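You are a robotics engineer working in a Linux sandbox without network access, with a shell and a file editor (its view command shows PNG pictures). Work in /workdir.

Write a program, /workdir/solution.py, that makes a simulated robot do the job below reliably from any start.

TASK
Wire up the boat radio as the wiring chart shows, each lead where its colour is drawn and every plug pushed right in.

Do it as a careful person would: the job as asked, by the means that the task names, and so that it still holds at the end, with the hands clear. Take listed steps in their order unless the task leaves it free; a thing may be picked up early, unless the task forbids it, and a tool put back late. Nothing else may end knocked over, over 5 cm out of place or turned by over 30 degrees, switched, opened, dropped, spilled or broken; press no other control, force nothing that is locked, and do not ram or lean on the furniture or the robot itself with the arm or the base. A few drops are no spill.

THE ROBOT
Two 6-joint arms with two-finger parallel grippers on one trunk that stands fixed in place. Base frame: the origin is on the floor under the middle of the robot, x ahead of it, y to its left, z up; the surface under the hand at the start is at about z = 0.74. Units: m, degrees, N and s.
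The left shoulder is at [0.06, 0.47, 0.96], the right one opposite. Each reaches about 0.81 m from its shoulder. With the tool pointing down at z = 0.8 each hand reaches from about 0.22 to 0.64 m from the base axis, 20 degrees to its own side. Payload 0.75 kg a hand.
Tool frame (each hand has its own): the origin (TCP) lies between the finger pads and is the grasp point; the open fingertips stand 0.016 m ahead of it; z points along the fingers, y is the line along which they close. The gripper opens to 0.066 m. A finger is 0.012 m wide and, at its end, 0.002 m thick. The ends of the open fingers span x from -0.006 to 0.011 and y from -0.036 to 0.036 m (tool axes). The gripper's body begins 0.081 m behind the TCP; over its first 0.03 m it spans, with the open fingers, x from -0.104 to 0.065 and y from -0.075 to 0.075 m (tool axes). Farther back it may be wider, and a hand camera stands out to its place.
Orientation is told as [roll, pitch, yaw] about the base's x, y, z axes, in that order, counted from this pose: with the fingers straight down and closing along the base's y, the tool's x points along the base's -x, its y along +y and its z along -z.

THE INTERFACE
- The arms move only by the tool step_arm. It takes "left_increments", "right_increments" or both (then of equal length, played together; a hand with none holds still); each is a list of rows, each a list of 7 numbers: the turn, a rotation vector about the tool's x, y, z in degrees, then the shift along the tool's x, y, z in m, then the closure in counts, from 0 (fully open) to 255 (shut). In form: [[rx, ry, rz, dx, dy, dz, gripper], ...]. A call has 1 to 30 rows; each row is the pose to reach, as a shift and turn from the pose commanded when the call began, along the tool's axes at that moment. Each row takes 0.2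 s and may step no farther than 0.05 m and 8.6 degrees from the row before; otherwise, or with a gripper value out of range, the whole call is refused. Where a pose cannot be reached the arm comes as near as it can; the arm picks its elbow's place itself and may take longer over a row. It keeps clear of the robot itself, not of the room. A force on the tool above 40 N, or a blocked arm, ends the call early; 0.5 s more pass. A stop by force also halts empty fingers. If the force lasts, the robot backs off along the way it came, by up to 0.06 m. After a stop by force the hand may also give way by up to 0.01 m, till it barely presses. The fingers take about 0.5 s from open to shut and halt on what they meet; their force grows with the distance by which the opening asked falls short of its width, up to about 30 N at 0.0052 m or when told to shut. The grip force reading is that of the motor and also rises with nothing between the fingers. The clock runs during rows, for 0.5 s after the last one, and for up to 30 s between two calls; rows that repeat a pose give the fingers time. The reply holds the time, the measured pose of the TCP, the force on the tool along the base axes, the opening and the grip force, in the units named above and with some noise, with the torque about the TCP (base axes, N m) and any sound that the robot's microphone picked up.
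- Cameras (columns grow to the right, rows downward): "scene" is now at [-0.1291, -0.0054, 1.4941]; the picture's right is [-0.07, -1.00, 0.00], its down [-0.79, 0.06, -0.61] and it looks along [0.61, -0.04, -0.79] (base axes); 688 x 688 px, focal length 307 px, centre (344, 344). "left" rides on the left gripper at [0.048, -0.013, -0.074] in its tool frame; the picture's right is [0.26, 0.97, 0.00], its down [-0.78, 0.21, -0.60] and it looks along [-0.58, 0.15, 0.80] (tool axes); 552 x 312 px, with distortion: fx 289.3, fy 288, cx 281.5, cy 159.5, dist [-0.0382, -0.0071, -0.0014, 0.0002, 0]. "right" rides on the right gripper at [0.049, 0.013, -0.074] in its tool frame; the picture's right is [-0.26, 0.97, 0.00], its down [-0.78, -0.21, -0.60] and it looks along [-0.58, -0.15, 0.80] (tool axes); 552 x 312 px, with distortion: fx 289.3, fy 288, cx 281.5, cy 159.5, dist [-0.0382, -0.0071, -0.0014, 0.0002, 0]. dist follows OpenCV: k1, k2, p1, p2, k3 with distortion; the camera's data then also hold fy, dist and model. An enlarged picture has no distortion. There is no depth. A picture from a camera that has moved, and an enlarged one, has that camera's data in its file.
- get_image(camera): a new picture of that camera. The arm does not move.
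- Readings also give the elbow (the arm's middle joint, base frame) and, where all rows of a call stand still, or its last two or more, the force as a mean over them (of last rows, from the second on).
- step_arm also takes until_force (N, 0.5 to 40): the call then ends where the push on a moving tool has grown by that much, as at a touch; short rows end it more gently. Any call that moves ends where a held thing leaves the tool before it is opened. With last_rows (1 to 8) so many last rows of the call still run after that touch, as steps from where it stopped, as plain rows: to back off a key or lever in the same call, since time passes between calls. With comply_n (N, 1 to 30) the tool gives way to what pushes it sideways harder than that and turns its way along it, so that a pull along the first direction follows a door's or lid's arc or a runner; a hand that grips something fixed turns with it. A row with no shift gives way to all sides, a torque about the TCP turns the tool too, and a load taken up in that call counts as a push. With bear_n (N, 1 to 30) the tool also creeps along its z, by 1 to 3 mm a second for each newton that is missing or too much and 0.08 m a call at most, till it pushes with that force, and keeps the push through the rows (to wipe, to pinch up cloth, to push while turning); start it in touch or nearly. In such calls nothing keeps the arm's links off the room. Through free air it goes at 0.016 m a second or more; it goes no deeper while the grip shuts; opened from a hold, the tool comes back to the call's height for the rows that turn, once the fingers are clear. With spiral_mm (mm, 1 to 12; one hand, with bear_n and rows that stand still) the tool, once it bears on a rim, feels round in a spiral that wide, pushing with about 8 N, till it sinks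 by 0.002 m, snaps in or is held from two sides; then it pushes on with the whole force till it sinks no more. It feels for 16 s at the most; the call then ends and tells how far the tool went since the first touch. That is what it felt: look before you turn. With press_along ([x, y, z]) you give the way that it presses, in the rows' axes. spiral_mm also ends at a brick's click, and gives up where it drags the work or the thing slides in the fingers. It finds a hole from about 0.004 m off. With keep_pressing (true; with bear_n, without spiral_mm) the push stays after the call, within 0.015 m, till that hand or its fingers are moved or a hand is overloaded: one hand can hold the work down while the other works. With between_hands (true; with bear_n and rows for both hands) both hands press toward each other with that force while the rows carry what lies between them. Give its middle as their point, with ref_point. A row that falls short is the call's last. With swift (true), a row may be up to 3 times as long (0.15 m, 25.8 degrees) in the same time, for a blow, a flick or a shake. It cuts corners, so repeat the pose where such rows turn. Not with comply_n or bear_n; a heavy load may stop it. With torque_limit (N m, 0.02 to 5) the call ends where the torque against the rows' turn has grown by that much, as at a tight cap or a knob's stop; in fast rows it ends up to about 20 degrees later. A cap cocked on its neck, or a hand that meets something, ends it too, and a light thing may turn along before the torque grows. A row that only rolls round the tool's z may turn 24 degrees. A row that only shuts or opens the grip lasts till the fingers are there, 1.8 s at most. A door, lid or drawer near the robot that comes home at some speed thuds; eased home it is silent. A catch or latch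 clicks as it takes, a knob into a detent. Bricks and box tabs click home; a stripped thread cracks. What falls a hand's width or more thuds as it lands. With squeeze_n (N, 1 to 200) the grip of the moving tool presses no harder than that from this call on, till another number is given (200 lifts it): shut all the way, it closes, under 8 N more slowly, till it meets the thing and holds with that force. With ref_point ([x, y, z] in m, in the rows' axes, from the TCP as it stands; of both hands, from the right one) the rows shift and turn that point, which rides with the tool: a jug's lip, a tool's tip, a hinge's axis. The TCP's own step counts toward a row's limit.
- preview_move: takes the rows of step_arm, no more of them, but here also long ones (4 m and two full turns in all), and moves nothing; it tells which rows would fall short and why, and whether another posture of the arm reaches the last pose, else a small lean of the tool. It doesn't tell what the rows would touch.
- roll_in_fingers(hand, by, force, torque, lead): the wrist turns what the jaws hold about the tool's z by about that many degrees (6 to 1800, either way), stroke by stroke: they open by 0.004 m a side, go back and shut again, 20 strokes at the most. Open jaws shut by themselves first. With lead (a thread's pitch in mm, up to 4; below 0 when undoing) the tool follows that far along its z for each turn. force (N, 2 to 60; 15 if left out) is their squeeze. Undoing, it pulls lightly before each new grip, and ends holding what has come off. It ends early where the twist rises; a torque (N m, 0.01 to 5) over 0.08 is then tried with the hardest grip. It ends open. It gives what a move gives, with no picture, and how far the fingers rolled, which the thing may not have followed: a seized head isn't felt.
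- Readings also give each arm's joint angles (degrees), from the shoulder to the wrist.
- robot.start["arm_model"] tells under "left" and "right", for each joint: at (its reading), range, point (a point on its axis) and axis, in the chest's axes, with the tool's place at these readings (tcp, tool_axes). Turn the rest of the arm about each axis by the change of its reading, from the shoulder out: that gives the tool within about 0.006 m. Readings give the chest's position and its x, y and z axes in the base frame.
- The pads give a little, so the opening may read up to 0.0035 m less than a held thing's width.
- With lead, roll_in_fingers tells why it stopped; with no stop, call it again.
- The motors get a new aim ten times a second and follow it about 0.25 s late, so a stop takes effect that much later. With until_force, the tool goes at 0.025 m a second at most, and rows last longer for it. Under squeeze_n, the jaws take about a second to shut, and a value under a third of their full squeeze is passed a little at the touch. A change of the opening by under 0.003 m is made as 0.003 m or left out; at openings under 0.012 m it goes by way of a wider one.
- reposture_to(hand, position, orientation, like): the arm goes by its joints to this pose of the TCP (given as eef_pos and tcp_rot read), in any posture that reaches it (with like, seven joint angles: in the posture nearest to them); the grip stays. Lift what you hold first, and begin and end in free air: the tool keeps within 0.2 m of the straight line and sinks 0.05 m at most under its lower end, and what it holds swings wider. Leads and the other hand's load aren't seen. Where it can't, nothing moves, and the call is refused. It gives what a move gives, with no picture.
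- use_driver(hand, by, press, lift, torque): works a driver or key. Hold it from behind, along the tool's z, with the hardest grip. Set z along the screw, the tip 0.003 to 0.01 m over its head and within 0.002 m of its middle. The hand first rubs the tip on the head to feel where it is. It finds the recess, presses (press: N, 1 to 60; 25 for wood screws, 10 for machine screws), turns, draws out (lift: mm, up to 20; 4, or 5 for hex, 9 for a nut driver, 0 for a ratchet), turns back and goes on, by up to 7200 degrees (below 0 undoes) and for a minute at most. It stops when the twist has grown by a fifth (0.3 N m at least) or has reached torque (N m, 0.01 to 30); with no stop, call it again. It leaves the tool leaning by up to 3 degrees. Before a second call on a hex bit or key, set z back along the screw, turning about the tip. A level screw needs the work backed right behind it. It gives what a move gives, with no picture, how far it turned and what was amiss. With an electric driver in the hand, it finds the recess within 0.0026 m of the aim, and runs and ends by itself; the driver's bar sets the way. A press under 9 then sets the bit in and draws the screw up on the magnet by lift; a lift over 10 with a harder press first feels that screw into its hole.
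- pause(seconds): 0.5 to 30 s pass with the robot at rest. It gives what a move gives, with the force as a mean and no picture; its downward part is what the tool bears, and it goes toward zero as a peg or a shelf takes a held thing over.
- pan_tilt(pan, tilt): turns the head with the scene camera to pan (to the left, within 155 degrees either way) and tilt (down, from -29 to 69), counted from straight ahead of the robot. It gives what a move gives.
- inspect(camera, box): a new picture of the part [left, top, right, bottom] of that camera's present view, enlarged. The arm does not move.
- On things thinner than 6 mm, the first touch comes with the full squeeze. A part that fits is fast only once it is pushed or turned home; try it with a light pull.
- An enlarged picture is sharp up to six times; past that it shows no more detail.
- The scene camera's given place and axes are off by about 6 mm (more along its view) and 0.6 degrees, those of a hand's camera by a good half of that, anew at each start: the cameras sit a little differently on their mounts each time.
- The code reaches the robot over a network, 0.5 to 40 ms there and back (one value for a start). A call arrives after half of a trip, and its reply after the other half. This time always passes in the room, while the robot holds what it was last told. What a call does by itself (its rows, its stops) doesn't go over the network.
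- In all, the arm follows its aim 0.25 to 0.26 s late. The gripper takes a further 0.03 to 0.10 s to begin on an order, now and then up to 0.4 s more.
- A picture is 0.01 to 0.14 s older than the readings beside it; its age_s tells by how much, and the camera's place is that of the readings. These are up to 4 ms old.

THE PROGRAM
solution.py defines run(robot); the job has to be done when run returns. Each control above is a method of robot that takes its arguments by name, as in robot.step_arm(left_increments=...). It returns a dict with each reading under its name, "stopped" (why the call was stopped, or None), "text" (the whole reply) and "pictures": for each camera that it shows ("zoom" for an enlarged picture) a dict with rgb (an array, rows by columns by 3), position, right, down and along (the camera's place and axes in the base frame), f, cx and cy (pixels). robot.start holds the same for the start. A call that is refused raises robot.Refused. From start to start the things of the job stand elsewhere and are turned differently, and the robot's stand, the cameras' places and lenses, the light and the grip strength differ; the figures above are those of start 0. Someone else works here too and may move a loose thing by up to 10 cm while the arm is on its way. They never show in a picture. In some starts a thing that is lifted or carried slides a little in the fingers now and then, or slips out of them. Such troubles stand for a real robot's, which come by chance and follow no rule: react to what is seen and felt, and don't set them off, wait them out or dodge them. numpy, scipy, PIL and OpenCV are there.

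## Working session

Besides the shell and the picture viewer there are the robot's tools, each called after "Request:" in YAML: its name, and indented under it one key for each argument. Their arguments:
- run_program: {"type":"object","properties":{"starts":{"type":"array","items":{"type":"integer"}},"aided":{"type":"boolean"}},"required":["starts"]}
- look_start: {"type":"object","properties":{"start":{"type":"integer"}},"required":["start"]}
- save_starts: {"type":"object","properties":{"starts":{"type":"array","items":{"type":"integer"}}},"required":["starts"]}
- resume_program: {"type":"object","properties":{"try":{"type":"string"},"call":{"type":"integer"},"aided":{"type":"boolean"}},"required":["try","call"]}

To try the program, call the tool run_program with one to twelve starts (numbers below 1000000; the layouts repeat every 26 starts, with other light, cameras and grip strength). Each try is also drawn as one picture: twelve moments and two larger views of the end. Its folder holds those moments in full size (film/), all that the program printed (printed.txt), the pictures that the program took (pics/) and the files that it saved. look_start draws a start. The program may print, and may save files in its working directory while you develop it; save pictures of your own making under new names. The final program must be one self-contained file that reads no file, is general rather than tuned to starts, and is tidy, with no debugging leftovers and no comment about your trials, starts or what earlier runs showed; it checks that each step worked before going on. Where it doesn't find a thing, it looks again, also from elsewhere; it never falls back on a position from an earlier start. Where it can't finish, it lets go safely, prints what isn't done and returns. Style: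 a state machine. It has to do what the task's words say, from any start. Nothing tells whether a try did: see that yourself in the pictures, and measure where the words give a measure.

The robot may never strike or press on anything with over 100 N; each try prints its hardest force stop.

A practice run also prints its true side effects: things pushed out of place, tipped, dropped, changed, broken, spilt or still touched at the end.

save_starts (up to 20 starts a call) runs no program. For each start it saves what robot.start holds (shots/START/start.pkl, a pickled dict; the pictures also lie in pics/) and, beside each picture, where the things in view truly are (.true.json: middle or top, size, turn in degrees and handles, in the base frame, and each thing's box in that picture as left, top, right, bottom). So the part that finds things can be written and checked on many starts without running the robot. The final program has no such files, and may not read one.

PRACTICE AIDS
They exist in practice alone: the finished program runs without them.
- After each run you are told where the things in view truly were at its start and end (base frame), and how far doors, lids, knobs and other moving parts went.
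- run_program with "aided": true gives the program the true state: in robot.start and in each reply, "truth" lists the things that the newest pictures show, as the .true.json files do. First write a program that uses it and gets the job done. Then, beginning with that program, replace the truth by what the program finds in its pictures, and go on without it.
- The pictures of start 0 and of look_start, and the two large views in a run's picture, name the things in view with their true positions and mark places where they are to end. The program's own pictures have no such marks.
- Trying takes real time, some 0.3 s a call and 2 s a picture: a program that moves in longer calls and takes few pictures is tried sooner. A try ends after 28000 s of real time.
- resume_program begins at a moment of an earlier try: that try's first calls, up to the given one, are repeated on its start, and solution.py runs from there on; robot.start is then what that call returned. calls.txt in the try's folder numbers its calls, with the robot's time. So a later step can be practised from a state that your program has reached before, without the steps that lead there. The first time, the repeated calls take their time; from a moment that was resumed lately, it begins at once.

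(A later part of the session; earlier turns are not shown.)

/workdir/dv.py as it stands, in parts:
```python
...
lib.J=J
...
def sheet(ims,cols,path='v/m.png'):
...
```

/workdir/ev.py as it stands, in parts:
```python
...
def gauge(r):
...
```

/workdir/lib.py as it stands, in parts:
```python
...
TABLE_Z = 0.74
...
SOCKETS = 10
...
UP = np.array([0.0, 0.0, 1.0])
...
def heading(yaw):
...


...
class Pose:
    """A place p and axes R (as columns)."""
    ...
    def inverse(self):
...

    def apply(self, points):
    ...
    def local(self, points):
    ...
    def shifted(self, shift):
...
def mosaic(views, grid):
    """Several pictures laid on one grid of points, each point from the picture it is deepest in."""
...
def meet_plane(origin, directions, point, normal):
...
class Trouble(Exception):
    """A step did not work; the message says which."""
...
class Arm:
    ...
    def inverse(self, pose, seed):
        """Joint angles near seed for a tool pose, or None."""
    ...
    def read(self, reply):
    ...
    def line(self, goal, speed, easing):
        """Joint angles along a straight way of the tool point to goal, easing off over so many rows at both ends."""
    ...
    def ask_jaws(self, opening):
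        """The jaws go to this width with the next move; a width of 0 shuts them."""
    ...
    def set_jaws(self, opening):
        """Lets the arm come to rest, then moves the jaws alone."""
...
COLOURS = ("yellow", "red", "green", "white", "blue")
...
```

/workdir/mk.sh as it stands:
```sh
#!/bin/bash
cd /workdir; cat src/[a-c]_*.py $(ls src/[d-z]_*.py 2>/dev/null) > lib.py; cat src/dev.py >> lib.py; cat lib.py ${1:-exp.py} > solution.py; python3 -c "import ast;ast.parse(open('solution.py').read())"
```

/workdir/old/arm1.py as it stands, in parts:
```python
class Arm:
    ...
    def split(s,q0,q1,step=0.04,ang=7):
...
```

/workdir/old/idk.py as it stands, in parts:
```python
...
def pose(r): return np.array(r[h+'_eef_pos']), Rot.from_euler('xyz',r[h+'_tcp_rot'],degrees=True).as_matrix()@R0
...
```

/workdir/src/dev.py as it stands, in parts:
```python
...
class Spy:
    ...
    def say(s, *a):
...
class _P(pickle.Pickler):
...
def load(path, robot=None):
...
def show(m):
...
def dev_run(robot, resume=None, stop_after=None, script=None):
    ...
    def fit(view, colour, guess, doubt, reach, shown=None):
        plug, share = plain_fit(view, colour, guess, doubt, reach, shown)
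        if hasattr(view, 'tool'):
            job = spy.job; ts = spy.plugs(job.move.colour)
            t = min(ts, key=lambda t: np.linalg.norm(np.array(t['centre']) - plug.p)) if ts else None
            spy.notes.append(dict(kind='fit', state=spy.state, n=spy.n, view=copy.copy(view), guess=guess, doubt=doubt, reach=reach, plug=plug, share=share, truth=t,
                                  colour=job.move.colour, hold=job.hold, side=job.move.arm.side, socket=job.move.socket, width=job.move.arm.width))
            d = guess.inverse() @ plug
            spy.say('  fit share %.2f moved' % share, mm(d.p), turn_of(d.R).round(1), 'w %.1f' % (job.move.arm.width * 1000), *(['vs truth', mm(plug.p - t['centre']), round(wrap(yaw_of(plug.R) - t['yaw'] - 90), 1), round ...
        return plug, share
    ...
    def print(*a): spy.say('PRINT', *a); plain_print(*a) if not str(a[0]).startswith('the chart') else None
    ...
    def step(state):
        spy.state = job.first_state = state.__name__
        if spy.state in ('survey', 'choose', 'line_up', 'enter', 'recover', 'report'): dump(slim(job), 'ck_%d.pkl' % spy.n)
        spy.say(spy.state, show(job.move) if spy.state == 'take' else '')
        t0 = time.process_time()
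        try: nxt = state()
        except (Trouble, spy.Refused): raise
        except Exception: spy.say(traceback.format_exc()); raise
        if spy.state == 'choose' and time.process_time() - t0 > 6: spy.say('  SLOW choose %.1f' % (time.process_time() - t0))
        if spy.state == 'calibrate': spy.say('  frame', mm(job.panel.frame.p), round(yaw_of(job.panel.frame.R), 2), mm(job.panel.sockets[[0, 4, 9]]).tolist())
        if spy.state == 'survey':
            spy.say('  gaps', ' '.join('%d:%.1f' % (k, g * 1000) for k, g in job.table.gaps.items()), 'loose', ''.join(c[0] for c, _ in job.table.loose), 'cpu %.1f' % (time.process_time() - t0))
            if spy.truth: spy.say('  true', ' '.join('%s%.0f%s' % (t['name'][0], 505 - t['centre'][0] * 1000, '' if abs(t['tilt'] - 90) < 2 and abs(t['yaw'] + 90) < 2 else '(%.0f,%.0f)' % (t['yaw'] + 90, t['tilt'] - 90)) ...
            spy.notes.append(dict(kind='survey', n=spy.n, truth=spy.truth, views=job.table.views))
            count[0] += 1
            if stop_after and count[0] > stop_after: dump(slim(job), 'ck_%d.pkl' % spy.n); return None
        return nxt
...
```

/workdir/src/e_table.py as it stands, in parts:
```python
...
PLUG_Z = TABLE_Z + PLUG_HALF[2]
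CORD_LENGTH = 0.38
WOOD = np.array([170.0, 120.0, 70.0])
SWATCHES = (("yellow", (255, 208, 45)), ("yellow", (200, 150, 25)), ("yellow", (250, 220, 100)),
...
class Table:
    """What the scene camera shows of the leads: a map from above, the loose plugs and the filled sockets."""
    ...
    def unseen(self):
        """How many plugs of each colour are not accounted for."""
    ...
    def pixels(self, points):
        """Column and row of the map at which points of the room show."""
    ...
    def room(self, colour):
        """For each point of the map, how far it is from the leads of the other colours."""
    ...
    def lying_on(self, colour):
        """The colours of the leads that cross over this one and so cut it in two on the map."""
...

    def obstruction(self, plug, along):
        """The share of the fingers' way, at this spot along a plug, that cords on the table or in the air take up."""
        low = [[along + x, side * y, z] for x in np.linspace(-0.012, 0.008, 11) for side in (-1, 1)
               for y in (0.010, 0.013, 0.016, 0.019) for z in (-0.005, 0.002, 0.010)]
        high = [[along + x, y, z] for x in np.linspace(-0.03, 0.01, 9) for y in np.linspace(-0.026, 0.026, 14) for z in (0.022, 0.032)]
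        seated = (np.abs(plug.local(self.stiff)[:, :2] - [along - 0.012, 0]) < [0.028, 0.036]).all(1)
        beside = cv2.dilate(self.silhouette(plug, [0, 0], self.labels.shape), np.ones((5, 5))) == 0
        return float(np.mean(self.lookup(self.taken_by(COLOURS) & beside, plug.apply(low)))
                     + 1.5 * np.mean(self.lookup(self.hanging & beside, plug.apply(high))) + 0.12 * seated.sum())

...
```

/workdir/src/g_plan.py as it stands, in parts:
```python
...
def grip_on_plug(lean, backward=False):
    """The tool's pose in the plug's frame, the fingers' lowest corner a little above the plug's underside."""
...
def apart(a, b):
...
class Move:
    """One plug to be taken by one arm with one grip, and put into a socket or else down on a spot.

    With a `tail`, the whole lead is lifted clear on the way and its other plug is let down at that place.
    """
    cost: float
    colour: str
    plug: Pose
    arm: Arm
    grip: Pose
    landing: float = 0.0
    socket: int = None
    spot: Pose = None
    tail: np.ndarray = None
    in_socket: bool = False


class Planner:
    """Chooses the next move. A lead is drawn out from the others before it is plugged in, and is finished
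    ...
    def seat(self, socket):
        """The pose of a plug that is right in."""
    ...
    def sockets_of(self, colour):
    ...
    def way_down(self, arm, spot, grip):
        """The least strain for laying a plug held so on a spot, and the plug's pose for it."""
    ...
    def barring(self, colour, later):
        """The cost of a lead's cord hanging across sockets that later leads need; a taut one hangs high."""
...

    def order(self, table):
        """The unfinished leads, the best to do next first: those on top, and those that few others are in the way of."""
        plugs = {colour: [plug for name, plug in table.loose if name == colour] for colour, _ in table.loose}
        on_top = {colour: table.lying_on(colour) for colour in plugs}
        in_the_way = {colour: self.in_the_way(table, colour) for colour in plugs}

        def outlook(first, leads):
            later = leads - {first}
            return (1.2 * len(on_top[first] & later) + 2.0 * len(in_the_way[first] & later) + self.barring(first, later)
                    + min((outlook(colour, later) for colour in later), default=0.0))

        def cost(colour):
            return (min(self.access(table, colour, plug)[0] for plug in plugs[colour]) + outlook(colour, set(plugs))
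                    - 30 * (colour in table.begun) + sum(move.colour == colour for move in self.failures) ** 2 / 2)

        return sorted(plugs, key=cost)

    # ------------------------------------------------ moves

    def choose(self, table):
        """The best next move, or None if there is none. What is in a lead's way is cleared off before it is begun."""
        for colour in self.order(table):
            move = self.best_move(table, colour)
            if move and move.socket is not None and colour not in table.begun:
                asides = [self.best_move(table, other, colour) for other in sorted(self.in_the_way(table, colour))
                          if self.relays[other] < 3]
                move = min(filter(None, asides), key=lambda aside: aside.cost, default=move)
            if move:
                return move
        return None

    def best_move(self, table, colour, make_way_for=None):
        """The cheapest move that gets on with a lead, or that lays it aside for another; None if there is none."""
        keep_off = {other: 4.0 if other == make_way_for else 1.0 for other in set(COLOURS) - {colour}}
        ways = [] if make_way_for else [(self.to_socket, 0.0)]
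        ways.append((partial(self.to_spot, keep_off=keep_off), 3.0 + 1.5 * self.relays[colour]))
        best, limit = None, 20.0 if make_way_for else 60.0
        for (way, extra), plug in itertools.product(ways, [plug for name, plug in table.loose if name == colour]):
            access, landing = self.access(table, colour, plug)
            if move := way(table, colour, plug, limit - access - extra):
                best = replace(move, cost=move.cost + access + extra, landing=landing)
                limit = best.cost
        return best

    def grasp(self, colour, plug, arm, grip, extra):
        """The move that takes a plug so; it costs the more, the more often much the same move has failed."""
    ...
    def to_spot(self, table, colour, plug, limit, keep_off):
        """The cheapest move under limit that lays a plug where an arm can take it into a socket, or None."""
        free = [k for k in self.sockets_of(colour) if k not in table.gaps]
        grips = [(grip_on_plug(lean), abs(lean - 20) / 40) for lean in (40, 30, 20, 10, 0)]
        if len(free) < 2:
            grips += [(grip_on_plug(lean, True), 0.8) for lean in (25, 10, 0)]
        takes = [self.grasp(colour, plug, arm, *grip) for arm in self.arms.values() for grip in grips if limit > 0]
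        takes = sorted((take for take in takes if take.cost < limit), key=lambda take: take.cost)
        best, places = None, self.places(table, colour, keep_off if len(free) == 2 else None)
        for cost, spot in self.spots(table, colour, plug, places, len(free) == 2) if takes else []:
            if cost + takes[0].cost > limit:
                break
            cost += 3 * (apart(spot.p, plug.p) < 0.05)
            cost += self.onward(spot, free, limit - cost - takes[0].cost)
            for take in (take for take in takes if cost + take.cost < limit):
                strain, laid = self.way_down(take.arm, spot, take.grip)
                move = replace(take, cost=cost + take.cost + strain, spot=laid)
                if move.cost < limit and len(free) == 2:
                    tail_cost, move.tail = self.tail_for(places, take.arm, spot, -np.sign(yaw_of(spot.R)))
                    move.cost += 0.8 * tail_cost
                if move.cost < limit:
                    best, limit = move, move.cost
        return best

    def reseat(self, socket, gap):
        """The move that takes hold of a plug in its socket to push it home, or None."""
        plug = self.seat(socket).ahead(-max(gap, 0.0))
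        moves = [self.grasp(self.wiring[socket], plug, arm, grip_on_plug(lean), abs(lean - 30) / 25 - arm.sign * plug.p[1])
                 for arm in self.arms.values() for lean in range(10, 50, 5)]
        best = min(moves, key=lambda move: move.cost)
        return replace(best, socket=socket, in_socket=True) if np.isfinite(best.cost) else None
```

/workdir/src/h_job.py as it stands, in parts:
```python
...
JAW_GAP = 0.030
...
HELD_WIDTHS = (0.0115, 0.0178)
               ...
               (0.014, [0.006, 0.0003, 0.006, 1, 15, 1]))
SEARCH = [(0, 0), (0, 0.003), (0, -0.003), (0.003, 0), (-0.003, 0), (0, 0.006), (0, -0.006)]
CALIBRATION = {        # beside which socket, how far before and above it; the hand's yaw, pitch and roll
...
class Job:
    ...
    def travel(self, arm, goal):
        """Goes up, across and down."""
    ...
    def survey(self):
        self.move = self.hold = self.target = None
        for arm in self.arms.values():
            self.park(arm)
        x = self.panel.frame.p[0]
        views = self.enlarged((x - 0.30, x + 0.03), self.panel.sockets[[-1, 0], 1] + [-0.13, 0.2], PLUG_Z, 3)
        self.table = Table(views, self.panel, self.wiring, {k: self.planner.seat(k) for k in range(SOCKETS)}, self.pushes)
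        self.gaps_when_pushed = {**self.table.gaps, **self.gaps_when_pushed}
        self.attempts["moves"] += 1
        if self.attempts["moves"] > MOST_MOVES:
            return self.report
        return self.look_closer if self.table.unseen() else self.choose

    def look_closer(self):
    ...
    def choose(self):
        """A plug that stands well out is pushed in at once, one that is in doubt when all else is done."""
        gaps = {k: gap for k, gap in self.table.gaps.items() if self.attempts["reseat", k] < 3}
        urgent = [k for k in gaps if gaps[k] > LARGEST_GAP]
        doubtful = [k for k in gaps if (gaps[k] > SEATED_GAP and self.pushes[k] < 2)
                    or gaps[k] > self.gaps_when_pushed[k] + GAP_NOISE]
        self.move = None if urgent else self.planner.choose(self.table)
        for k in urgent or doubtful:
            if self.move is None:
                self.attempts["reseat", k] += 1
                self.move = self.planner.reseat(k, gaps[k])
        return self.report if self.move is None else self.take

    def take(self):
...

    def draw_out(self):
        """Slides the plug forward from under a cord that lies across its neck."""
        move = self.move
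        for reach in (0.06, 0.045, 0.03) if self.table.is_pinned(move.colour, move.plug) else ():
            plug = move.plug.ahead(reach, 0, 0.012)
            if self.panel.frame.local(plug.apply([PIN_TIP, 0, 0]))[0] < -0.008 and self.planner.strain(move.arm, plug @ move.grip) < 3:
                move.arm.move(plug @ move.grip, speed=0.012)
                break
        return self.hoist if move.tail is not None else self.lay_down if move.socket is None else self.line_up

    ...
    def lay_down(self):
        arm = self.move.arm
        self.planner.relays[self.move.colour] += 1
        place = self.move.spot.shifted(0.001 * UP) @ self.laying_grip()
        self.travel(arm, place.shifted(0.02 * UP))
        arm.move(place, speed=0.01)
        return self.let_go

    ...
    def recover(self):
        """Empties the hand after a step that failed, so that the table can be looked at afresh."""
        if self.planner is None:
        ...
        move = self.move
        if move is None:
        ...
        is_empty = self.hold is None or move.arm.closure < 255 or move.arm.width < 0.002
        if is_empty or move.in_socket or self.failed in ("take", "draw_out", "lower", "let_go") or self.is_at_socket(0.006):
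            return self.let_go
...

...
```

View /workdir/v/m.png

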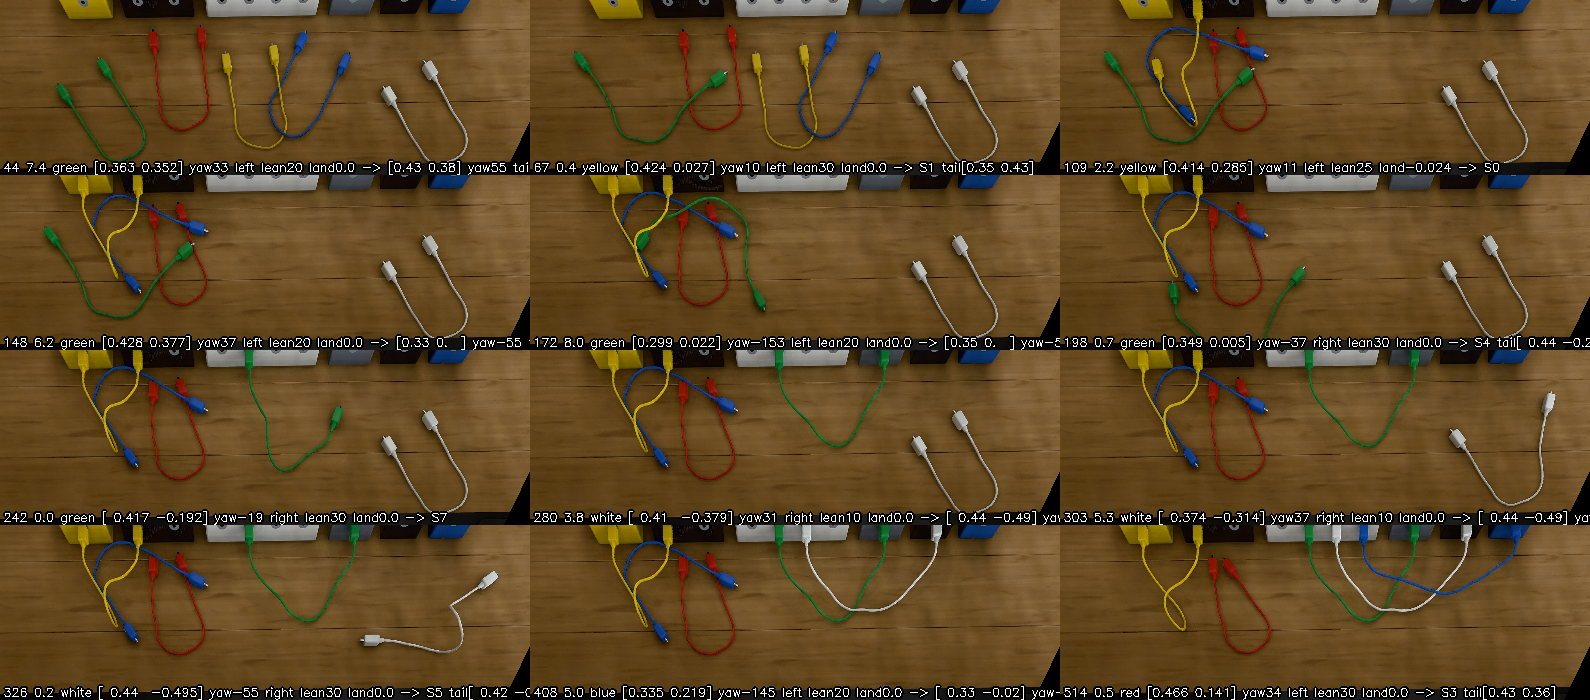

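```bash
cd /workdir; python3 - <<'EOF'
def sub(path, a, b):
    s = open(path).read(); assert s.count(a) == 1, (path, a, s.count(a)); open(path, 'w').write(s.replace(a, b))
def cut(path, a, b, new):
    s = open(path).read(); i = s.index(a); j = s.index(b, i); open(path, 'w').write(s[:i] + new + s[j:])
T='src/e_table.py'
sub(T, "    def obstruction(self, plug, along):", '''    def along_cord(self, colour):
        """Poses like a lying plug's at places on a lead's cord where it is free of the other leads."""
        own = np.uint8(self.masks[colour])
        depth = cv2.distanceTransform(own, cv2.DIST_L2, 3)
        plain = (cv2.dilate(depth, np.ones((31, 31))) < 5.5) & (self.room(colour) > 0.018)
        middles = (depth == cv2.dilate(depth, np.ones((3, 3)))) & (depth > 0) & plain
        poses = []
        for v, u in np.argwhere(middles[12:-12, 12:-12]) + 12:
            near = np.argwhere(own[v - 12:v + 13, u - 12:u + 13]) - 12
            spread, axes = np.linalg.eigh(np.cov(near.T))
            if spread[1] > 30 > 6 * spread[0] and all(np.linalg.norm(self.grid[v, u] - pose.p) > 0.02 for pose in poses):
                way = self.frame.R[:, :2] @ axes[:, 1]
                place = meet_plane(self.eye, self.grid[v, u] - self.eye, (TABLE_Z + CORD_RADIUS) * UP, UP)
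                poses.append(Pose([*place[:2], PLUG_Z], heading(np.degrees(np.arctan2(way[1], way[0])))))
        return poses

    def obstruction(self, plug, along):''')
sub(T, "CORD_LENGTH = 0.38\n", "CORD_LENGTH, CORD_RADIUS = 0.38, 0.0025\n")

G='src/g_plan.py'
sub(G, "    in_socket: bool = False\n", "    in_socket: bool = False\n    by_cord: bool = False\n")
sub(G, """    With a `tail`, the whole lead is lifted clear on the way and its other plug is let down at that place.
""", """    With a `tail`, the whole lead is lifted clear on the way and its other plug is let down at that place.
    With `by_cord`, `plug` is a place on the cord, by which the lead is drawn into the open.
""")
cut(G, "    def order(self, table):", "    def best_move(", '''    def order(self, table):
        """The unfinished leads, the best to do next first: those on top, and those that few others are in the way of."""
        leads = {self.wiring[k] for k in range(SOCKETS) if k not in table.gaps}
        on_top = {colour: table.lying_on(colour) for colour in leads}
        in_the_way = {colour: self.in_the_way(table, colour) for colour in leads}

        def outlook(first, waiting):
            later = waiting - {first}
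            return (2.0 * len((on_top[first] | in_the_way[first]) & later) + len(on_top[first] & later)
                    + self.barring(first, later) + min((outlook(colour, later) for colour in later), default=0.0))

        def cost(colour):
            access = min([self.access(table, colour, plug)[0] for name, plug in table.loose if name == colour] + [8.0])
            failures = sum(move.colour == colour for move in self.failures)
            return access + outlook(colour, leads) - 30 * (colour in table.begun) + failures ** 2 / 2

        return sorted(sorted(leads), key=cost)

    # ------------------------------------------------ moves

    def choose(self, table):
        """The best next move, or None if there is none."""
        for colour in self.order(table):
            if move := self.best_move(table, colour):
                return move if colour in table.begun or move.by_cord else self.make_way(table, move) or move
        return None

    def make_way(self, table, move):
        """A move that first lays aside a lead that lies on this one or in its way, the topmost first; or None."""
        def movable(colours):
            return sorted(colour for colour in colours - table.begun if self.relays[colour] < 2)

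        blockers = table.lying_on(move.colour) | (self.in_the_way(table, move.colour) if move.socket is not None else set())
        for blocker in movable(blockers):
            pile = [blocker]
            while above := movable(table.lying_on(pile[-1]) - set(pile)):
                pile.append(above[0])
            if aside := self.best_move(table, pile[-1], make_way_for=move.colour):
                return aside
        return None

''')
sub(G, """                limit = best.cost
        return best
""", """                limit = best.cost
        return best if make_way_for else self.by_cord(table, colour, limit) or best
""")
sub(G, "for lean in (40, 30, 20, 10, 0)]", "for lean in (40, 30, 20, 15, 10, 5, 0)]")
sub(G, "    def reseat(self", '''    def by_cord(self, table, colour, limit):
        """The cheapest move under limit that draws a lead by its cord when its plugs cannot be seen or taken, or None."""
        extra, best = 11.0 + 2.0 * self.relays[colour], None
        if extra > limit or self.relays[colour] > 7:
            return None
        seats = [self.seat(k).p for k in self.sockets_of(colour) if k in table.gaps]
        plugs = [plug.p for name, plug in table.loose if name == colour]
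        holds = [hold for hold in table.along_cord(colour) if all(apart(hold.p, seat) > 0.12 for seat in seats)]
        places = self.places(table, colour)
        for hold, backward, arm, lean in itertools.product(holds, (False, True), self.arms.values(), (10, 30)):
            slack = min([apart(hold.p, plug) for plug in plugs] or [CORD_LENGTH - apart(hold.p, seat) for seat in seats] or [0.0])
            take = self.grasp(colour, hold, arm, grip_on_plug(lean, backward), extra + 12 * slack)
            if take.cost < limit:
                options = [(cost + 20 * abs(apart(place, hold.p) - 0.12) + 20 * abs(self.panel.frame.local(place)[0] + 0.16), place)
                           for cost, place in places if all(apart(place, seat) < apart(hold.p, seat) + 0.03 for seat in seats)]
                for cost, place in sorted(options, key=lambda option: option[0])[:8]:
                    if take.cost + cost < limit:
                        strain, laid = self.way_down(arm, Pose(place, hold.R), take.grip)
                        if take.cost + cost + strain < limit:
                            best = replace(take, cost=take.cost + cost + strain, spot=laid, by_cord=True)
                            limit = best.cost
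        return best

    def reseat(self''')

H='src/h_job.py'
sub(H, "SEARCH = [(0, 0), (0, 0.003), (0, -0.003), (0.003, 0), (-0.003, 0), (0, 0.006), (0, -0.006)]",
"SEARCH = 0.003 * np.array([(0, 0), (0, 1), (0, -1), (1, 0), (-1, 0), (1, 1), (-1, 1), (1, -1), (-1, -1), (0, 2), (0, -2)])")
sub(H, "        return self.look_closer if self.table.unseen() else self.choose\n", """        lost = [colour for colour, count in self.table.unseen().items() if count == 2 or colour in self.table.begun]
        return self.look_closer if lost else self.choose
""")
sub(H, "        return self.report if self.move is None else self.take\n", "        return self.report if self.move is None else self.take_cord if self.move.by_cord else self.take\n")
sub(H, "    def draw_out(self):", '''    def take_cord(self):
        move, arm = self.move, self.move.arm
        self.planner.relays[move.colour] += 1
        arm.ask_jaws(JAW_GAP)
        self.travel(arm, (move.plug @ move.grip).shifted(0.022 * UP))
        arm.move(move.plug.shifted(-0.001 * UP) @ move.grip, speed=0.008, within=0.0015)
        arm.set_jaws(0)
        if not 0.001 < arm.width < HELD_WIDTHS[1]:
            raise Trouble(f"the {move.colour} cord is not in the fingers")
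        self.hold = move.grip.inverse()
        return self.lay_down

    def draw_out(self):''')
sub(H, '''self.failed in ("take", "draw_out",''', '''self.failed in ("take", "take_cord", "draw_out",''')
sub(H, "        self.planner.relays[self.move.colour] += 1\n        place", "        self.planner.relays[self.move.colour] += not self.move.by_cord\n        place")
D='src/dev.py'
sub(D, "        if hasattr(view, 'tool'):", "        if hasattr(view, 'tool') and spy.job.move is not None:")
sub(D, "show(job.move) if spy.state == 'take' else ''", "show(job.move) if spy.state.startswith('take') else ''")
sub(D, "spy.say(spy.state, show(", "spy.say(spy.state.replace('_cord', ' CORD'), show(")
EOF
./mk.sh; python3 t13.py 40 026 027; cat > t24.py <<'EOF'
from ev import *
ims=[]
for a in sys.argv[1:]:
    r,k,c=a.split(':'); r=glob.glob('runs/'+r)[0]; G,job=gauge(r); log,notes=load(r+'/log.pkl'); P=Planner(job.arms,job.panel,job.wiring)
    n=[n for n in notes if n['kind']=='survey' and n['n']==int(k)][0]
    T=Table(n['views'],job.panel,job.wiring,{k:P.seat(k) for k in range(10)}); t=time.time(); m=P.by_cord(T,c,60); print(a,m and show(m),'%.1fs'%(time.time()-t), show(P.choose(T)))
    im=mosaic(n['views'],T.grid)[0][...,::-1].copy()
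    for h in T.along_cord(c): cv2.line(im,*[tuple(T.pixels(h.apply([0,y,-0.0055])).astype(int).tolist()) for y in (-.012,.012)],(255,255,0),1)
    if m: cv2.arrowedLine(im,*[tuple(T.pixels(p).astype(int).tolist()) for p in (m.plug.p,m.spot.p)],(255,0,255),2)
    ims.append(cv2.resize(im,None,fx=0.7,fy=0.7,interpolation=cv2.INTER_AREA))
h,w=ims[0].shape[:2]; sheet([cv2.resize(i,(w,h)) for i in ims],2)
EOF
python3 t24.py 027_start10:423:white 027_start14:44:white 026_start5:379:blue 027_start13:109:yellow 027_start13:371:white 027_start13:559:red
```

```text
runs/026_start4
42  top  | way y:g g:yb w:yb b:wy | rygbw 1.7 red [0.336 0.147] yaw17 left lean30 land0.0 -> S3 tail[0.38 0.28] 0.4s
runs/026_start5
42  top y:r b:w | way y:g r:y g:b w:b b:w | rwgby 5.0 red [0.376 0.159] yaw-14 left lean20 land0.0 -> [0.43 0.42] yaw55 tail[0.33 0.17] 2.4s
runs/026_start6
42  top y:b | way y:g g:wyb w:yb b:wy | brywg 3.8 white [ 0.369 -0.213] yaw6 right lean20 land0.0 -> [ 0.42 -0.5 ] yaw-55 tail[ 0.33 -0.25] 1.8s
runs/026_start7
42  top y:r | way y:g g:yrb w:yb b:w | brwgy 4.7 white [ 0.437 -0.39 ] yaw33 right lean15 land0.0 -> [ 0.37 -0.42] yaw-55 tail[ 0.29 -0.15] 1.2s
runs/026_start8
42  top  | way y:g g:yb w:yb b:w | brygw 4.0 blue [ 0.381 -0.232] yaw32 right lean10 land0.0 -> [ 0.42 -0.5 ] yaw-55 tail[ 0.32 -0.22] 0.8s
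runs/026_start9
42  top r:y b:w | way y:g r:y g:rb w:b b:w | wygbr 4.9 white [ 0.389 -0.308] yaw-43 right lean20 land0.0 -> [ 0.43 -0.5 ] yaw-55 tail[ 0.33 -0.23] 6.6s
runs/027_start10
44  top r:g | way y:g g:yb w:yb b:w | bygwr 5.2 white [ 0.417 -0.337] yaw6 right lean15 land0.0 -> [ 0.4  -0.45] yaw-55 tail[ 0.29 -0.18] 1.4s
runs/027_start11
44  top  | way y:g g:yb w:yb b:w | rybgw 1.1 red [0.414 0.138] yaw8 left lean30 land0.0 -> S3 tail[0.35 0.17] 0.4s
runs/027_start12
44  top y:r r:y b:w | way y:g r:y g:wyb w:b b:w | rwybg 3.8 red [0.355 0.151] yaw38 left lean20 land0.0 -> [0.43 0.1 ] yaw-55 tail[0.43 0.42] 1.4s
runs/027_start13
44  top y:b b:y | way y:g r:y g:yb w:yb b:w | bygrw 4.0 white [ 0.41  -0.379] yaw31 right lean10 land0.0 -> [ 0.44 -0.49] yaw-55 tail[ 0.34 -0.25] 1.5s
runs/027_start14
44  top y:r | way y:g r:y g:yrb w:yb b:w | brywg 1.4 blue [ 0.385 -0.126] yaw20 right lean25 land0.0 -> S6 tail[ 0.35 -0.38] 0.6s
runs/027_start5
44  top y:r b:w | way y:g r:y g:b w:b b:w | rwgby 4.9 red [0.376 0.158] yaw-14 left lean20 land0.0 -> [0.43 0.42] yaw55 tail[0.33 0.17] 1.9s
027_start10:423:white 11.8 white [ 0.397 -0.439] yaw-174 right lean10B land0.0 -> [ 0.36 -0.33] yaw-174 0.1s 4.9 white [ 0.428 -0.432] yaw6 right lean15 land0.0 -> [ 0.42 -0.5 ] yaw-55 tail[ 0.33 -0.25]
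027_start14:44:white 12.5 white [ 0.399 -0.434] yaw-156 right lean10B land0.0 -> [ 0.37 -0.33] yaw-156 0.3s 1.4 blue [ 0.385 -0.126] yaw20 right lean25 land0.0 -> S6 tail[ 0.35 -0.38]
026_start5:379:blue 15.1 blue [ 0.451 -0.279] yaw-175 right lean30B land0.0 -> [ 0.35 -0.33] yaw155 0.1s 10.3 blue [ 0.455 -0.119] yaw0 right lean30 land0.024 -> S6 tail[ 0.41 -0.4 ]
027_start13:109:yellow 15.0 yellow [0.372 0.228] yaw-159 left lean30B land0.0 -> [0.43 0.23] yaw-159 0.1s 2.2 yellow [0.414 0.285] yaw11 left lean25 land-0.024 -> S0
027_start13:371:white 12.8 white [ 0.397 -0.269] yaw128 right lean10 land0.0 -> [ 0.34 -0.22] yaw128 0.1s 0.2 white [ 0.412 -0.295] yaw-55 right lean30 land0.0 -> S8
027_start13:559:red 12.6 red [0.386 0.22 ] yaw49 left lean10 land0.0 -> [0.35 0.1 ] yaw49 0.1s 5.0 red [0.441 0.319] yaw56 left lean30 land0.008 -> S2
```

View /workdir/v/m.png

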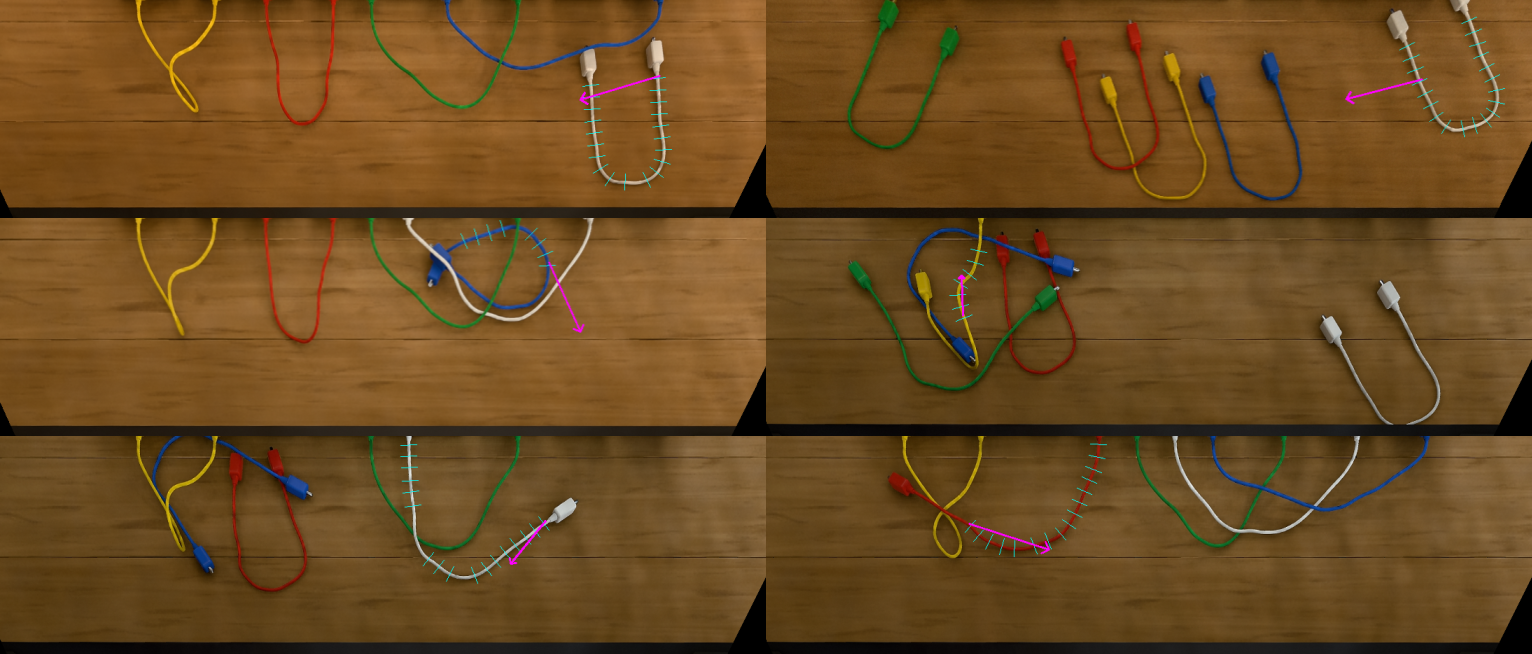

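```bash
cd /workdir; cat > t25.py <<'EOF'
from ev import *
ims=[]
PAL=np.array([[0,220,255],[0,0,255],[0,200,0],[255,255,255],[255,80,0],[60,60,60]],np.uint8)
for a in sys.argv[1:]:
    r,k,x,y=a.split(':'); r=glob.glob('runs/'+r)[0]; G,job=gauge(r); log,notes=load(r+'/log.pkl'); P=job.planner
    n=[n for n in notes if n['kind']=='survey' and n['n']==int(k)][0]
    T=Table(n['views'],job.panel,job.wiring,{k:P.seat(k) for k in range(10)}); print(a,{c:T.lying_on(c) for c in COLOURS})
    u,v=T.pixels([float(x),float(y),.748]).astype(int); w=np.s_[max(0,v-100):max(0,v-100)+200,u-100:u+100]
    ims+=[cv2.resize(i[w],None,fx=2,fy=2,interpolation=cv2.INTER_NEAREST) for i in (mosaic(n['views'],T.grid)[0][...,::-1],PAL[T.labels])]
sheet(ims,4)
EOF
python3 t25.py 027_start13:44:0.36:-0.08 027_start12:44:0.34:0.04
```

```text
027_start13:44:0.36:-0.08 {'yellow': {'blue'}, 'red': set(), 'green': set(), 'white': set(), 'blue': {'yellow'}}
027_start12:44:0.34:0.04 {'yellow': {'red'}, 'red': {'yellow'}, 'green': set(), 'white': set(), 'blue': {'white'}}
```

View /workdir/v/m.png

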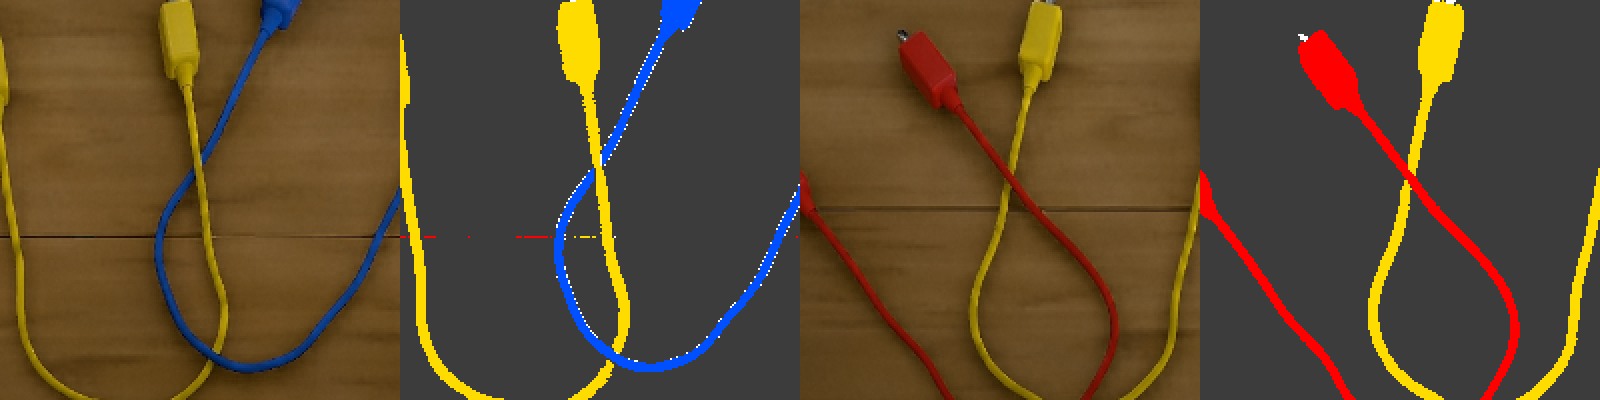

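```bash
cd /workdir; python3 - <<'EOF'
def sub(path, a, b):
    s = open(path).read(); assert s.count(a) == 1, (path, a, s.count(a)); open(path, 'w').write(s.replace(a, b))
G='src/g_plan.py'
sub(G, "        return best if make_way_for else self.by_cord(table, colour, limit) or best\n", "        return self.by_cord(table, colour, limit, keep_off) or best\n")
sub(G, "def by_cord(self, table, colour, limit):", "def by_cord(self, table, colour, limit, keep_off):")
sub(G, "        places = self.places(table, colour)\n        for hold,", "        places = self.places(table, colour, None if seats else keep_off)\n        for hold,")
EOF
sed -i 's/P.by_cord(T,c,60)/P.by_cord(T,c,60,{})/' t24.py; ./mk.sh; python3 t13.py 40 027_start14
```

```text
runs/027_start14
44  top y:r | way y:g r:y g:yrb w:yb b:w | brywg 13.3 white [ 0.331 -0.496] yaw102 right lean10 land0.0 -> [ 0.35 -0.38] yaw102 0.9s
```

Request:
run_program:
  starts: [14,10,15,16,17,18]
  aided: true

```text
start 14: the program ran to its end; ended at 954 s after 592 calls; force stops 0; side effects: none; picture: runs/028_start14/film.png
truly, at the start (base frame, m): yellow radio lead middle [0.296, -0.067, 0.743]; yellow radio plug middle [0.383, 0.015, 0.748], turned -70.0 degrees; yellow radio plug middle [0.416, -0.075, 0.748], turned -70.0 degrees; red radio lead middle [0.341, -0.001, 0.744]; red radio plug middle [0.435, 0.072, 0.748], turned -75.0 degrees; red radio plug middle [0.459, -0.021, 0.748], turned -75.0 degrees; green radio lead middle [0.372, 0.332, 0.743]; green radio plug middle [0.492, 0.331, 0.748], turned -114.0 degrees; green radio plug middle [0.452, 0.243, 0.748], turned -114.0 degrees; white radio lead middle [0.396, -0.487, 0.743]; white radio plug middle [0.476, -0.398,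 0.748], turned -65.0 degrees; white radio plug middle [0.516, -0.485, 0.748], turned -65.0 degrees; blue radio lead middle [0.297, -0.209, 0.743]; blue radio plug middle [0.384, -0.126, 0.748], turned -70.0 degrees; blue radio plug middle [0.417, -0.216, 0.748], turned -70.0 degrees
truly, at the end (base frame, m): yellow radio lead middle [0.397, 0.243, 0.76]; yellow radio plug middle [0.505, 0.295, 0.78], turned -90.0 degrees; yellow radio plug middle [0.505, 0.19, 0.78], turned -90.0 degrees; red radio lead middle [0.397, 0.074, 0.76]; red radio plug middle [0.505, 0.12, 0.78], turned -90.0 degrees; red radio plug middle [0.505, 0.028, 0.78], turned -90.0 degrees; green radio lead middle [0.406, -0.125, 0.762]; green radio plug middle [0.505, -0.225, 0.78], turned 90.0 degrees; green radio plug middle [0.505, -0.024, 0.78], turned 90.0 degrees; white radio lead middle [0.414, -0.201, 0.764]; white radio plug middle [0.505, -0.076, 0.78], turned -90.0 degrees; white radio plug middle [0.505, -0.325, 0.78], turned -90.0 degrees; blue radio lead middle [0.43, -0.274, 0.762]; blue radio plug middle [0.505, -0.128, 0.78], turned -90.0 degrees; blue radio plug middle [0.505, -0.42, 0.78], turned -90.0 degrees
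done: all ten plugs are right in

start 10: the program ran to its end; ended at 896 s after 552 calls; force stops 0; side effects: none; picture: runs/028_start10/film.png
truly, at the start (base frame, m): yellow radio lead middle [0.313, -0.06, 0.743]; yellow radio plug middle [0.416, 0.001, 0.748], turned -83.0 degrees; yellow radio plug middle [0.427, -0.094, 0.748], turned -83.0 degrees; red radio lead middle [0.34, 0.141, 0.743]; red radio plug middle [0.458, 0.147, 0.748], turned -108.0 degrees; red radio plug middle [0.428, 0.058, 0.748], turned -111.0 degrees; green radio lead middle [0.355, 0.251, 0.744]; green radio plug middle [0.428, 0.343, 0.748], turned -59.0 degrees; green radio plug middle [0.476, 0.261, 0.748], turned -65.0 degrees; white radio lead middle [0.319, -0.396, 0.743]; white radio plug middle [0.422, -0.335, 0.748], turned -83.0 degrees; white radio plug middle [0.434, -0.43, 0.748], turned -83.0 degrees; blue radio lead middle [0.353, -0.274, 0.743]; blue radio plug middle [0.423, -0.177, 0.748], turned -59.0 degrees; blue radio plug middle [0.472, -0.26, 0.748], turned -59.0 degrees
truly, at the end (base frame, m): yellow radio lead middle [0.398, 0.245, 0.771]; yellow radio plug middle [0.505, 0.19, 0.78], turned -90.0 degrees; yellow radio plug middle [0.505, 0.295, 0.78], turned 90.0 degrees; red radio lead middle [0.397, 0.08, 0.77]; red radio plug middle [0.505, 0.028, 0.78], turned -90.0 degrees; red radio plug middle [0.505, 0.12, 0.78], turned 90.0 degrees; green radio lead middle [0.407, -0.124, 0.759]; green radio plug middle [0.505, -0.024, 0.78], turned -81.0 degrees; green radio plug middle [0.505, -0.225, 0.78], turned -90.0 degrees; white radio lead middle [0.414, -0.2, 0.766]; white radio plug middle [0.505, -0.325, 0.78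], turned 90.0 degrees; white radio plug middle [0.505, -0.076, 0.78], turned 90.0 degrees; blue radio lead middle [0.427, -0.273, 0.772]; blue radio plug middle [0.505, -0.42, 0.78], turned 90.0 degrees; blue radio plug middle [0.505, -0.128, 0.78], turned 90.0 degrees
take: the green plug sits badly in the fingers
done: all ten plugs are right in

start 15: the program ran to its end; ended at 906 s after 557 calls; force stops 0; side effects: none; picture: runs/028_start15/film.png
truly, at the start (base frame, m): yellow radio lead middle [0.332, 0.007, 0.743]; yellow radio plug middle [0.451, 0.024, 0.748], turned -106.0 degrees; yellow radio plug middle [0.425, -0.068, 0.748], turned -105.0 degrees; red radio lead middle [0.312, 0.175, 0.743]; red radio plug middle [0.432, 0.163, 0.748], turned -119.0 degrees; red radio plug middle [0.385, 0.08, 0.748], turned -119.0 degrees; green radio lead middle [0.296, 0.313, 0.743]; green radio plug middle [0.405, 0.364, 0.748], turned -88.0 degrees; green radio plug middle [0.407, 0.268, 0.748], turned -88.0 degrees; white radio lead middle [0.274, -0.392, 0.743]; white radio plug middle [0.382, -0.339, 0.748], turned -88.0 degrees; white radio plug middle [0.386, -0.435, 0.748], turned -88.0 degrees; blue radio lead middle [0.335, -0.13, 0.743]; blue radio plug middle [0.453, -0.148, 0.748], turned -122.0 degrees; blue radio plug middle [0.402, -0.23, 0.748], turned -122.0 degrees
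truly, at the end (base frame, m): yellow radio lead middle [0.407, 0.235, 0.774]; yellow radio plug middle [0.505, 0.19, 0.78], turned -90.0 degrees; yellow radio plug middle [0.505, 0.295, 0.78], turned -72.0 degrees; red radio lead middle [0.397, 0.073, 0.76]; red radio plug middle [0.505, 0.12, 0.78], turned -90.0 degrees; red radio plug middle [0.505, 0.028, 0.78], turned -90.0 degrees; green radio lead middle [0.411, -0.124, 0.761]; green radio plug middle [0.505, -0.225, 0.78], turned 90.0 degrees; green radio plug middle [0.505, -0.024, 0.78], turned 90.0 degrees; white radio lead middle [0.415, -0.202, 0.767]; white radio plug middle [0.505, -0.325, 0.78], turned 90.0 degrees; white radio plug middle [0.505, -0.076, 0.78], turned -90.0 degrees; blue radio lead middle [0.434, -0.278, 0.771]; blue radio plug middle [0.505, -0.42, 0.78], turned 90.0 degrees; blue radio plug middle [0.505, -0.128, 0.78], turned -90.0 degrees
done: all ten plugs are right in

start 16: the program ran to its end; ended at 854 s after 531 calls; force stops 0; side effects: none; picture: runs/028_start16/film.png
truly, at the start (base frame, m): yellow radio lead middle [0.321, -0.013, 0.743]; yellow radio plug middle [0.441, -0.021, 0.748], turned -118.0 degrees; yellow radio plug middle [0.397, -0.106, 0.748], turned -117.0 degrees; red radio lead middle [0.3, 0.134, 0.743]; red radio plug middle [0.418, 0.155, 0.748], turned -103.0 degrees; red radio plug middle [0.396, 0.062, 0.748], turned -103.0 degrees; green radio lead middle [0.378, 0.388, 0.743]; green radio plug middle [0.495, 0.358, 0.748], turned -128.0 degrees; green radio plug middle [0.435, 0.283, 0.748], turned -128.0 degrees; white radio lead middle [0.273, -0.428, 0.743]; white radio plug middle [0.343, -0.331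, 0.748], turned -60.0 degrees; white radio plug middle [0.392, -0.414, 0.748], turned -60.0 degrees; blue radio lead middle [0.291, -0.223, 0.743]; blue radio plug middle [0.4, -0.174, 0.748], turned -89.0 degrees; blue radio plug middle [0.401, -0.27, 0.748], turned -89.0 degrees; wiring chart middle [0.77, -0.038, 0.948], turned -96.0 degrees
truly, at the end (base frame, m): yellow radio lead middle [0.398, 0.245, 0.771]; yellow radio plug middle [0.505, 0.19, 0.78], turned -90.0 degrees; yellow radio plug middle [0.505, 0.295, 0.78], turned 90.0 degrees; red radio lead middle [0.397, 0.075, 0.771]; red radio plug middle [0.505, 0.028, 0.78], turned -90.0 degrees; red radio plug middle [0.505, 0.12, 0.78], turned 90.0 degrees; green radio lead middle [0.408, -0.119, 0.768]; green radio plug middle [0.505, -0.225, 0.78], turned -90.0 degrees; green radio plug middle [0.504, -0.024, 0.779], turned -23.0 degrees; white radio lead middle [0.415, -0.206, 0.778]; white radio plug middle [0.505, -0.325, 0.78], turned 90.0 degrees; white radio plug middle [0.505, -0.076, 0.78], turned -90.0 degrees; blue radio lead middle [0.429, -0.274, 0.763]; blue radio plug middle [0.505, -0.128, 0.78], turned -90.0 degrees; blue radio plug middle [0.505, -0.42, 0.78], turned -90.0 degrees
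done: all ten plugs are right in

start 17: the program ran to its end; ended at 960 s after 605 calls; force stops 0; side effects: none; picture: runs/028_start17/film.png
truly, at the start (base frame, m): yellow radio lead middle [0.294, -0.045, 0.744]; yellow radio plug middle [0.41, -0.014, 0.748], turned -98.0 degrees; yellow radio plug middle [0.395, -0.109, 0.748], turned -98.0 degrees; red radio lead middle [0.365, 0.106, 0.743]; red radio plug middle [0.477, 0.148, 0.748], turned -93.0 degrees; red radio plug middle [0.472, 0.053, 0.748], turned -93.0 degrees; green radio lead middle [0.296, 0.239, 0.743]; green radio plug middle [0.401, 0.297, 0.748], turned -85.0 degrees; green radio plug middle [0.41, 0.202, 0.748], turned -85.0 degrees; white radio lead middle [0.277, -0.356, 0.743]; white radio plug middle [0.395, -0.334, 0.748], turned -103.0 degrees; white radio plug middle [0.373, -0.428, 0.748], turned -103.0 degrees; blue radio lead middle [0.349, -0.091, 0.743]; blue radio plug middle [0.468, -0.078, 0.748], turned -107.0 degrees; blue radio plug middle [0.44, -0.169, 0.748], turned -107.0 degrees
truly, at the end (base frame, m): yellow radio lead middle [0.398, 0.245, 0.771]; yellow radio plug middle [0.505, 0.19, 0.78], turned -90.0 degrees; yellow radio plug middle [0.505, 0.295, 0.78], turned 90.0 degrees; red radio lead middle [0.398, 0.076, 0.771]; red radio plug middle [0.505, 0.028, 0.78], turned -90.0 degrees; red radio plug middle [0.505, 0.12, 0.78], turned 90.0 degrees; green radio lead middle [0.416, -0.137, 0.771]; green radio plug middle [0.505, -0.024, 0.78], turned 90.0 degrees; green radio plug middle [0.505, -0.225, 0.78], turned -77.0 degrees; white radio lead middle [0.413, -0.195, 0.779]; white radio plug middle [0.505, -0.076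, 0.78], turned -90.0 degrees; white radio plug middle [0.505, -0.325, 0.78], turned -90.0 degrees; blue radio lead middle [0.43, -0.274, 0.762]; blue radio plug middle [0.505, -0.128, 0.78], turned -90.0 degrees; blue radio plug middle [0.505, -0.42, 0.78], turned -90.0 degrees
take: the red plug is not in the fingers (they are 0.0000 m apart)
take: the green plug sits badly in the fingers
done: all ten plugs are right in

start 18: the program ran to its end; ended at 1058 s after 647 calls; force stops 0; side effects: none; picture: runs/028_start18/film.png
truly, at the start (base frame, m): yellow radio lead middle [0.364, 0.065, 0.745]; yellow radio plug middle [0.462, 0.109, 0.748], turned -95.0 degrees; yellow radio plug middle [0.484, 0.011, 0.748], turned -97.0 degrees; red radio lead middle [0.348, 0.056, 0.745]; red radio plug middle [0.476, 0.061, 0.748], turned -107.0 degrees; red radio plug middle [0.426, -0.023, 0.748], turned -108.0 degrees; green radio lead middle [0.331, 0.161, 0.746]; green radio plug middle [0.409, 0.253, 0.748], turned -63.0 degrees; green radio plug middle [0.449, 0.166, 0.748], turned -66.0 degrees; white radio lead middle [0.305, -0.249, 0.743]; white radio plug middle [0.422, -0.221, 0.748], turned -100.0 degrees; white radio plug middle [0.404, -0.316, 0.748], turned -100.0 degrees; blue radio lead middle [0.268, -0.122, 0.743]; blue radio plug middle [0.363, -0.049, 0.748], turned -76.0 degrees; blue radio plug middle [0.386, -0.142, 0.748], turned -76.0 degrees
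truly, at the end (base frame, m): yellow radio lead middle [0.404, 0.241, 0.773]; yellow radio plug middle [0.505, 0.295, 0.78], turned -63.0 degrees; yellow radio plug middle [0.505, 0.19, 0.78], turned 90.0 degrees; red radio lead middle [0.397, 0.073, 0.763]; red radio plug middle [0.505, 0.12, 0.78], turned -90.0 degrees; red radio plug middle [0.505, 0.028, 0.78], turned -57.0 degrees; green radio lead middle [0.406, -0.131, 0.772]; green radio plug middle [0.505, -0.225, 0.78], turned 90.0 degrees; green radio plug middle [0.505, -0.024, 0.78], turned -90.0 degrees; white radio lead middle [0.416, -0.2, 0.759]; white radio plug middle [0.505, -0.076, 0.78], turned -90.0 degrees; white radio plug middle [0.505, -0.325, 0.78], turned -90.0 degrees; blue radio lead middle [0.431, -0.276, 0.779]; blue radio plug middle [0.505, -0.42, 0.78], turned 90.0 degrees; blue radio plug middle [0.505, -0.128, 0.78], turned -90.0 degrees
done: all ten plugs are right in
```

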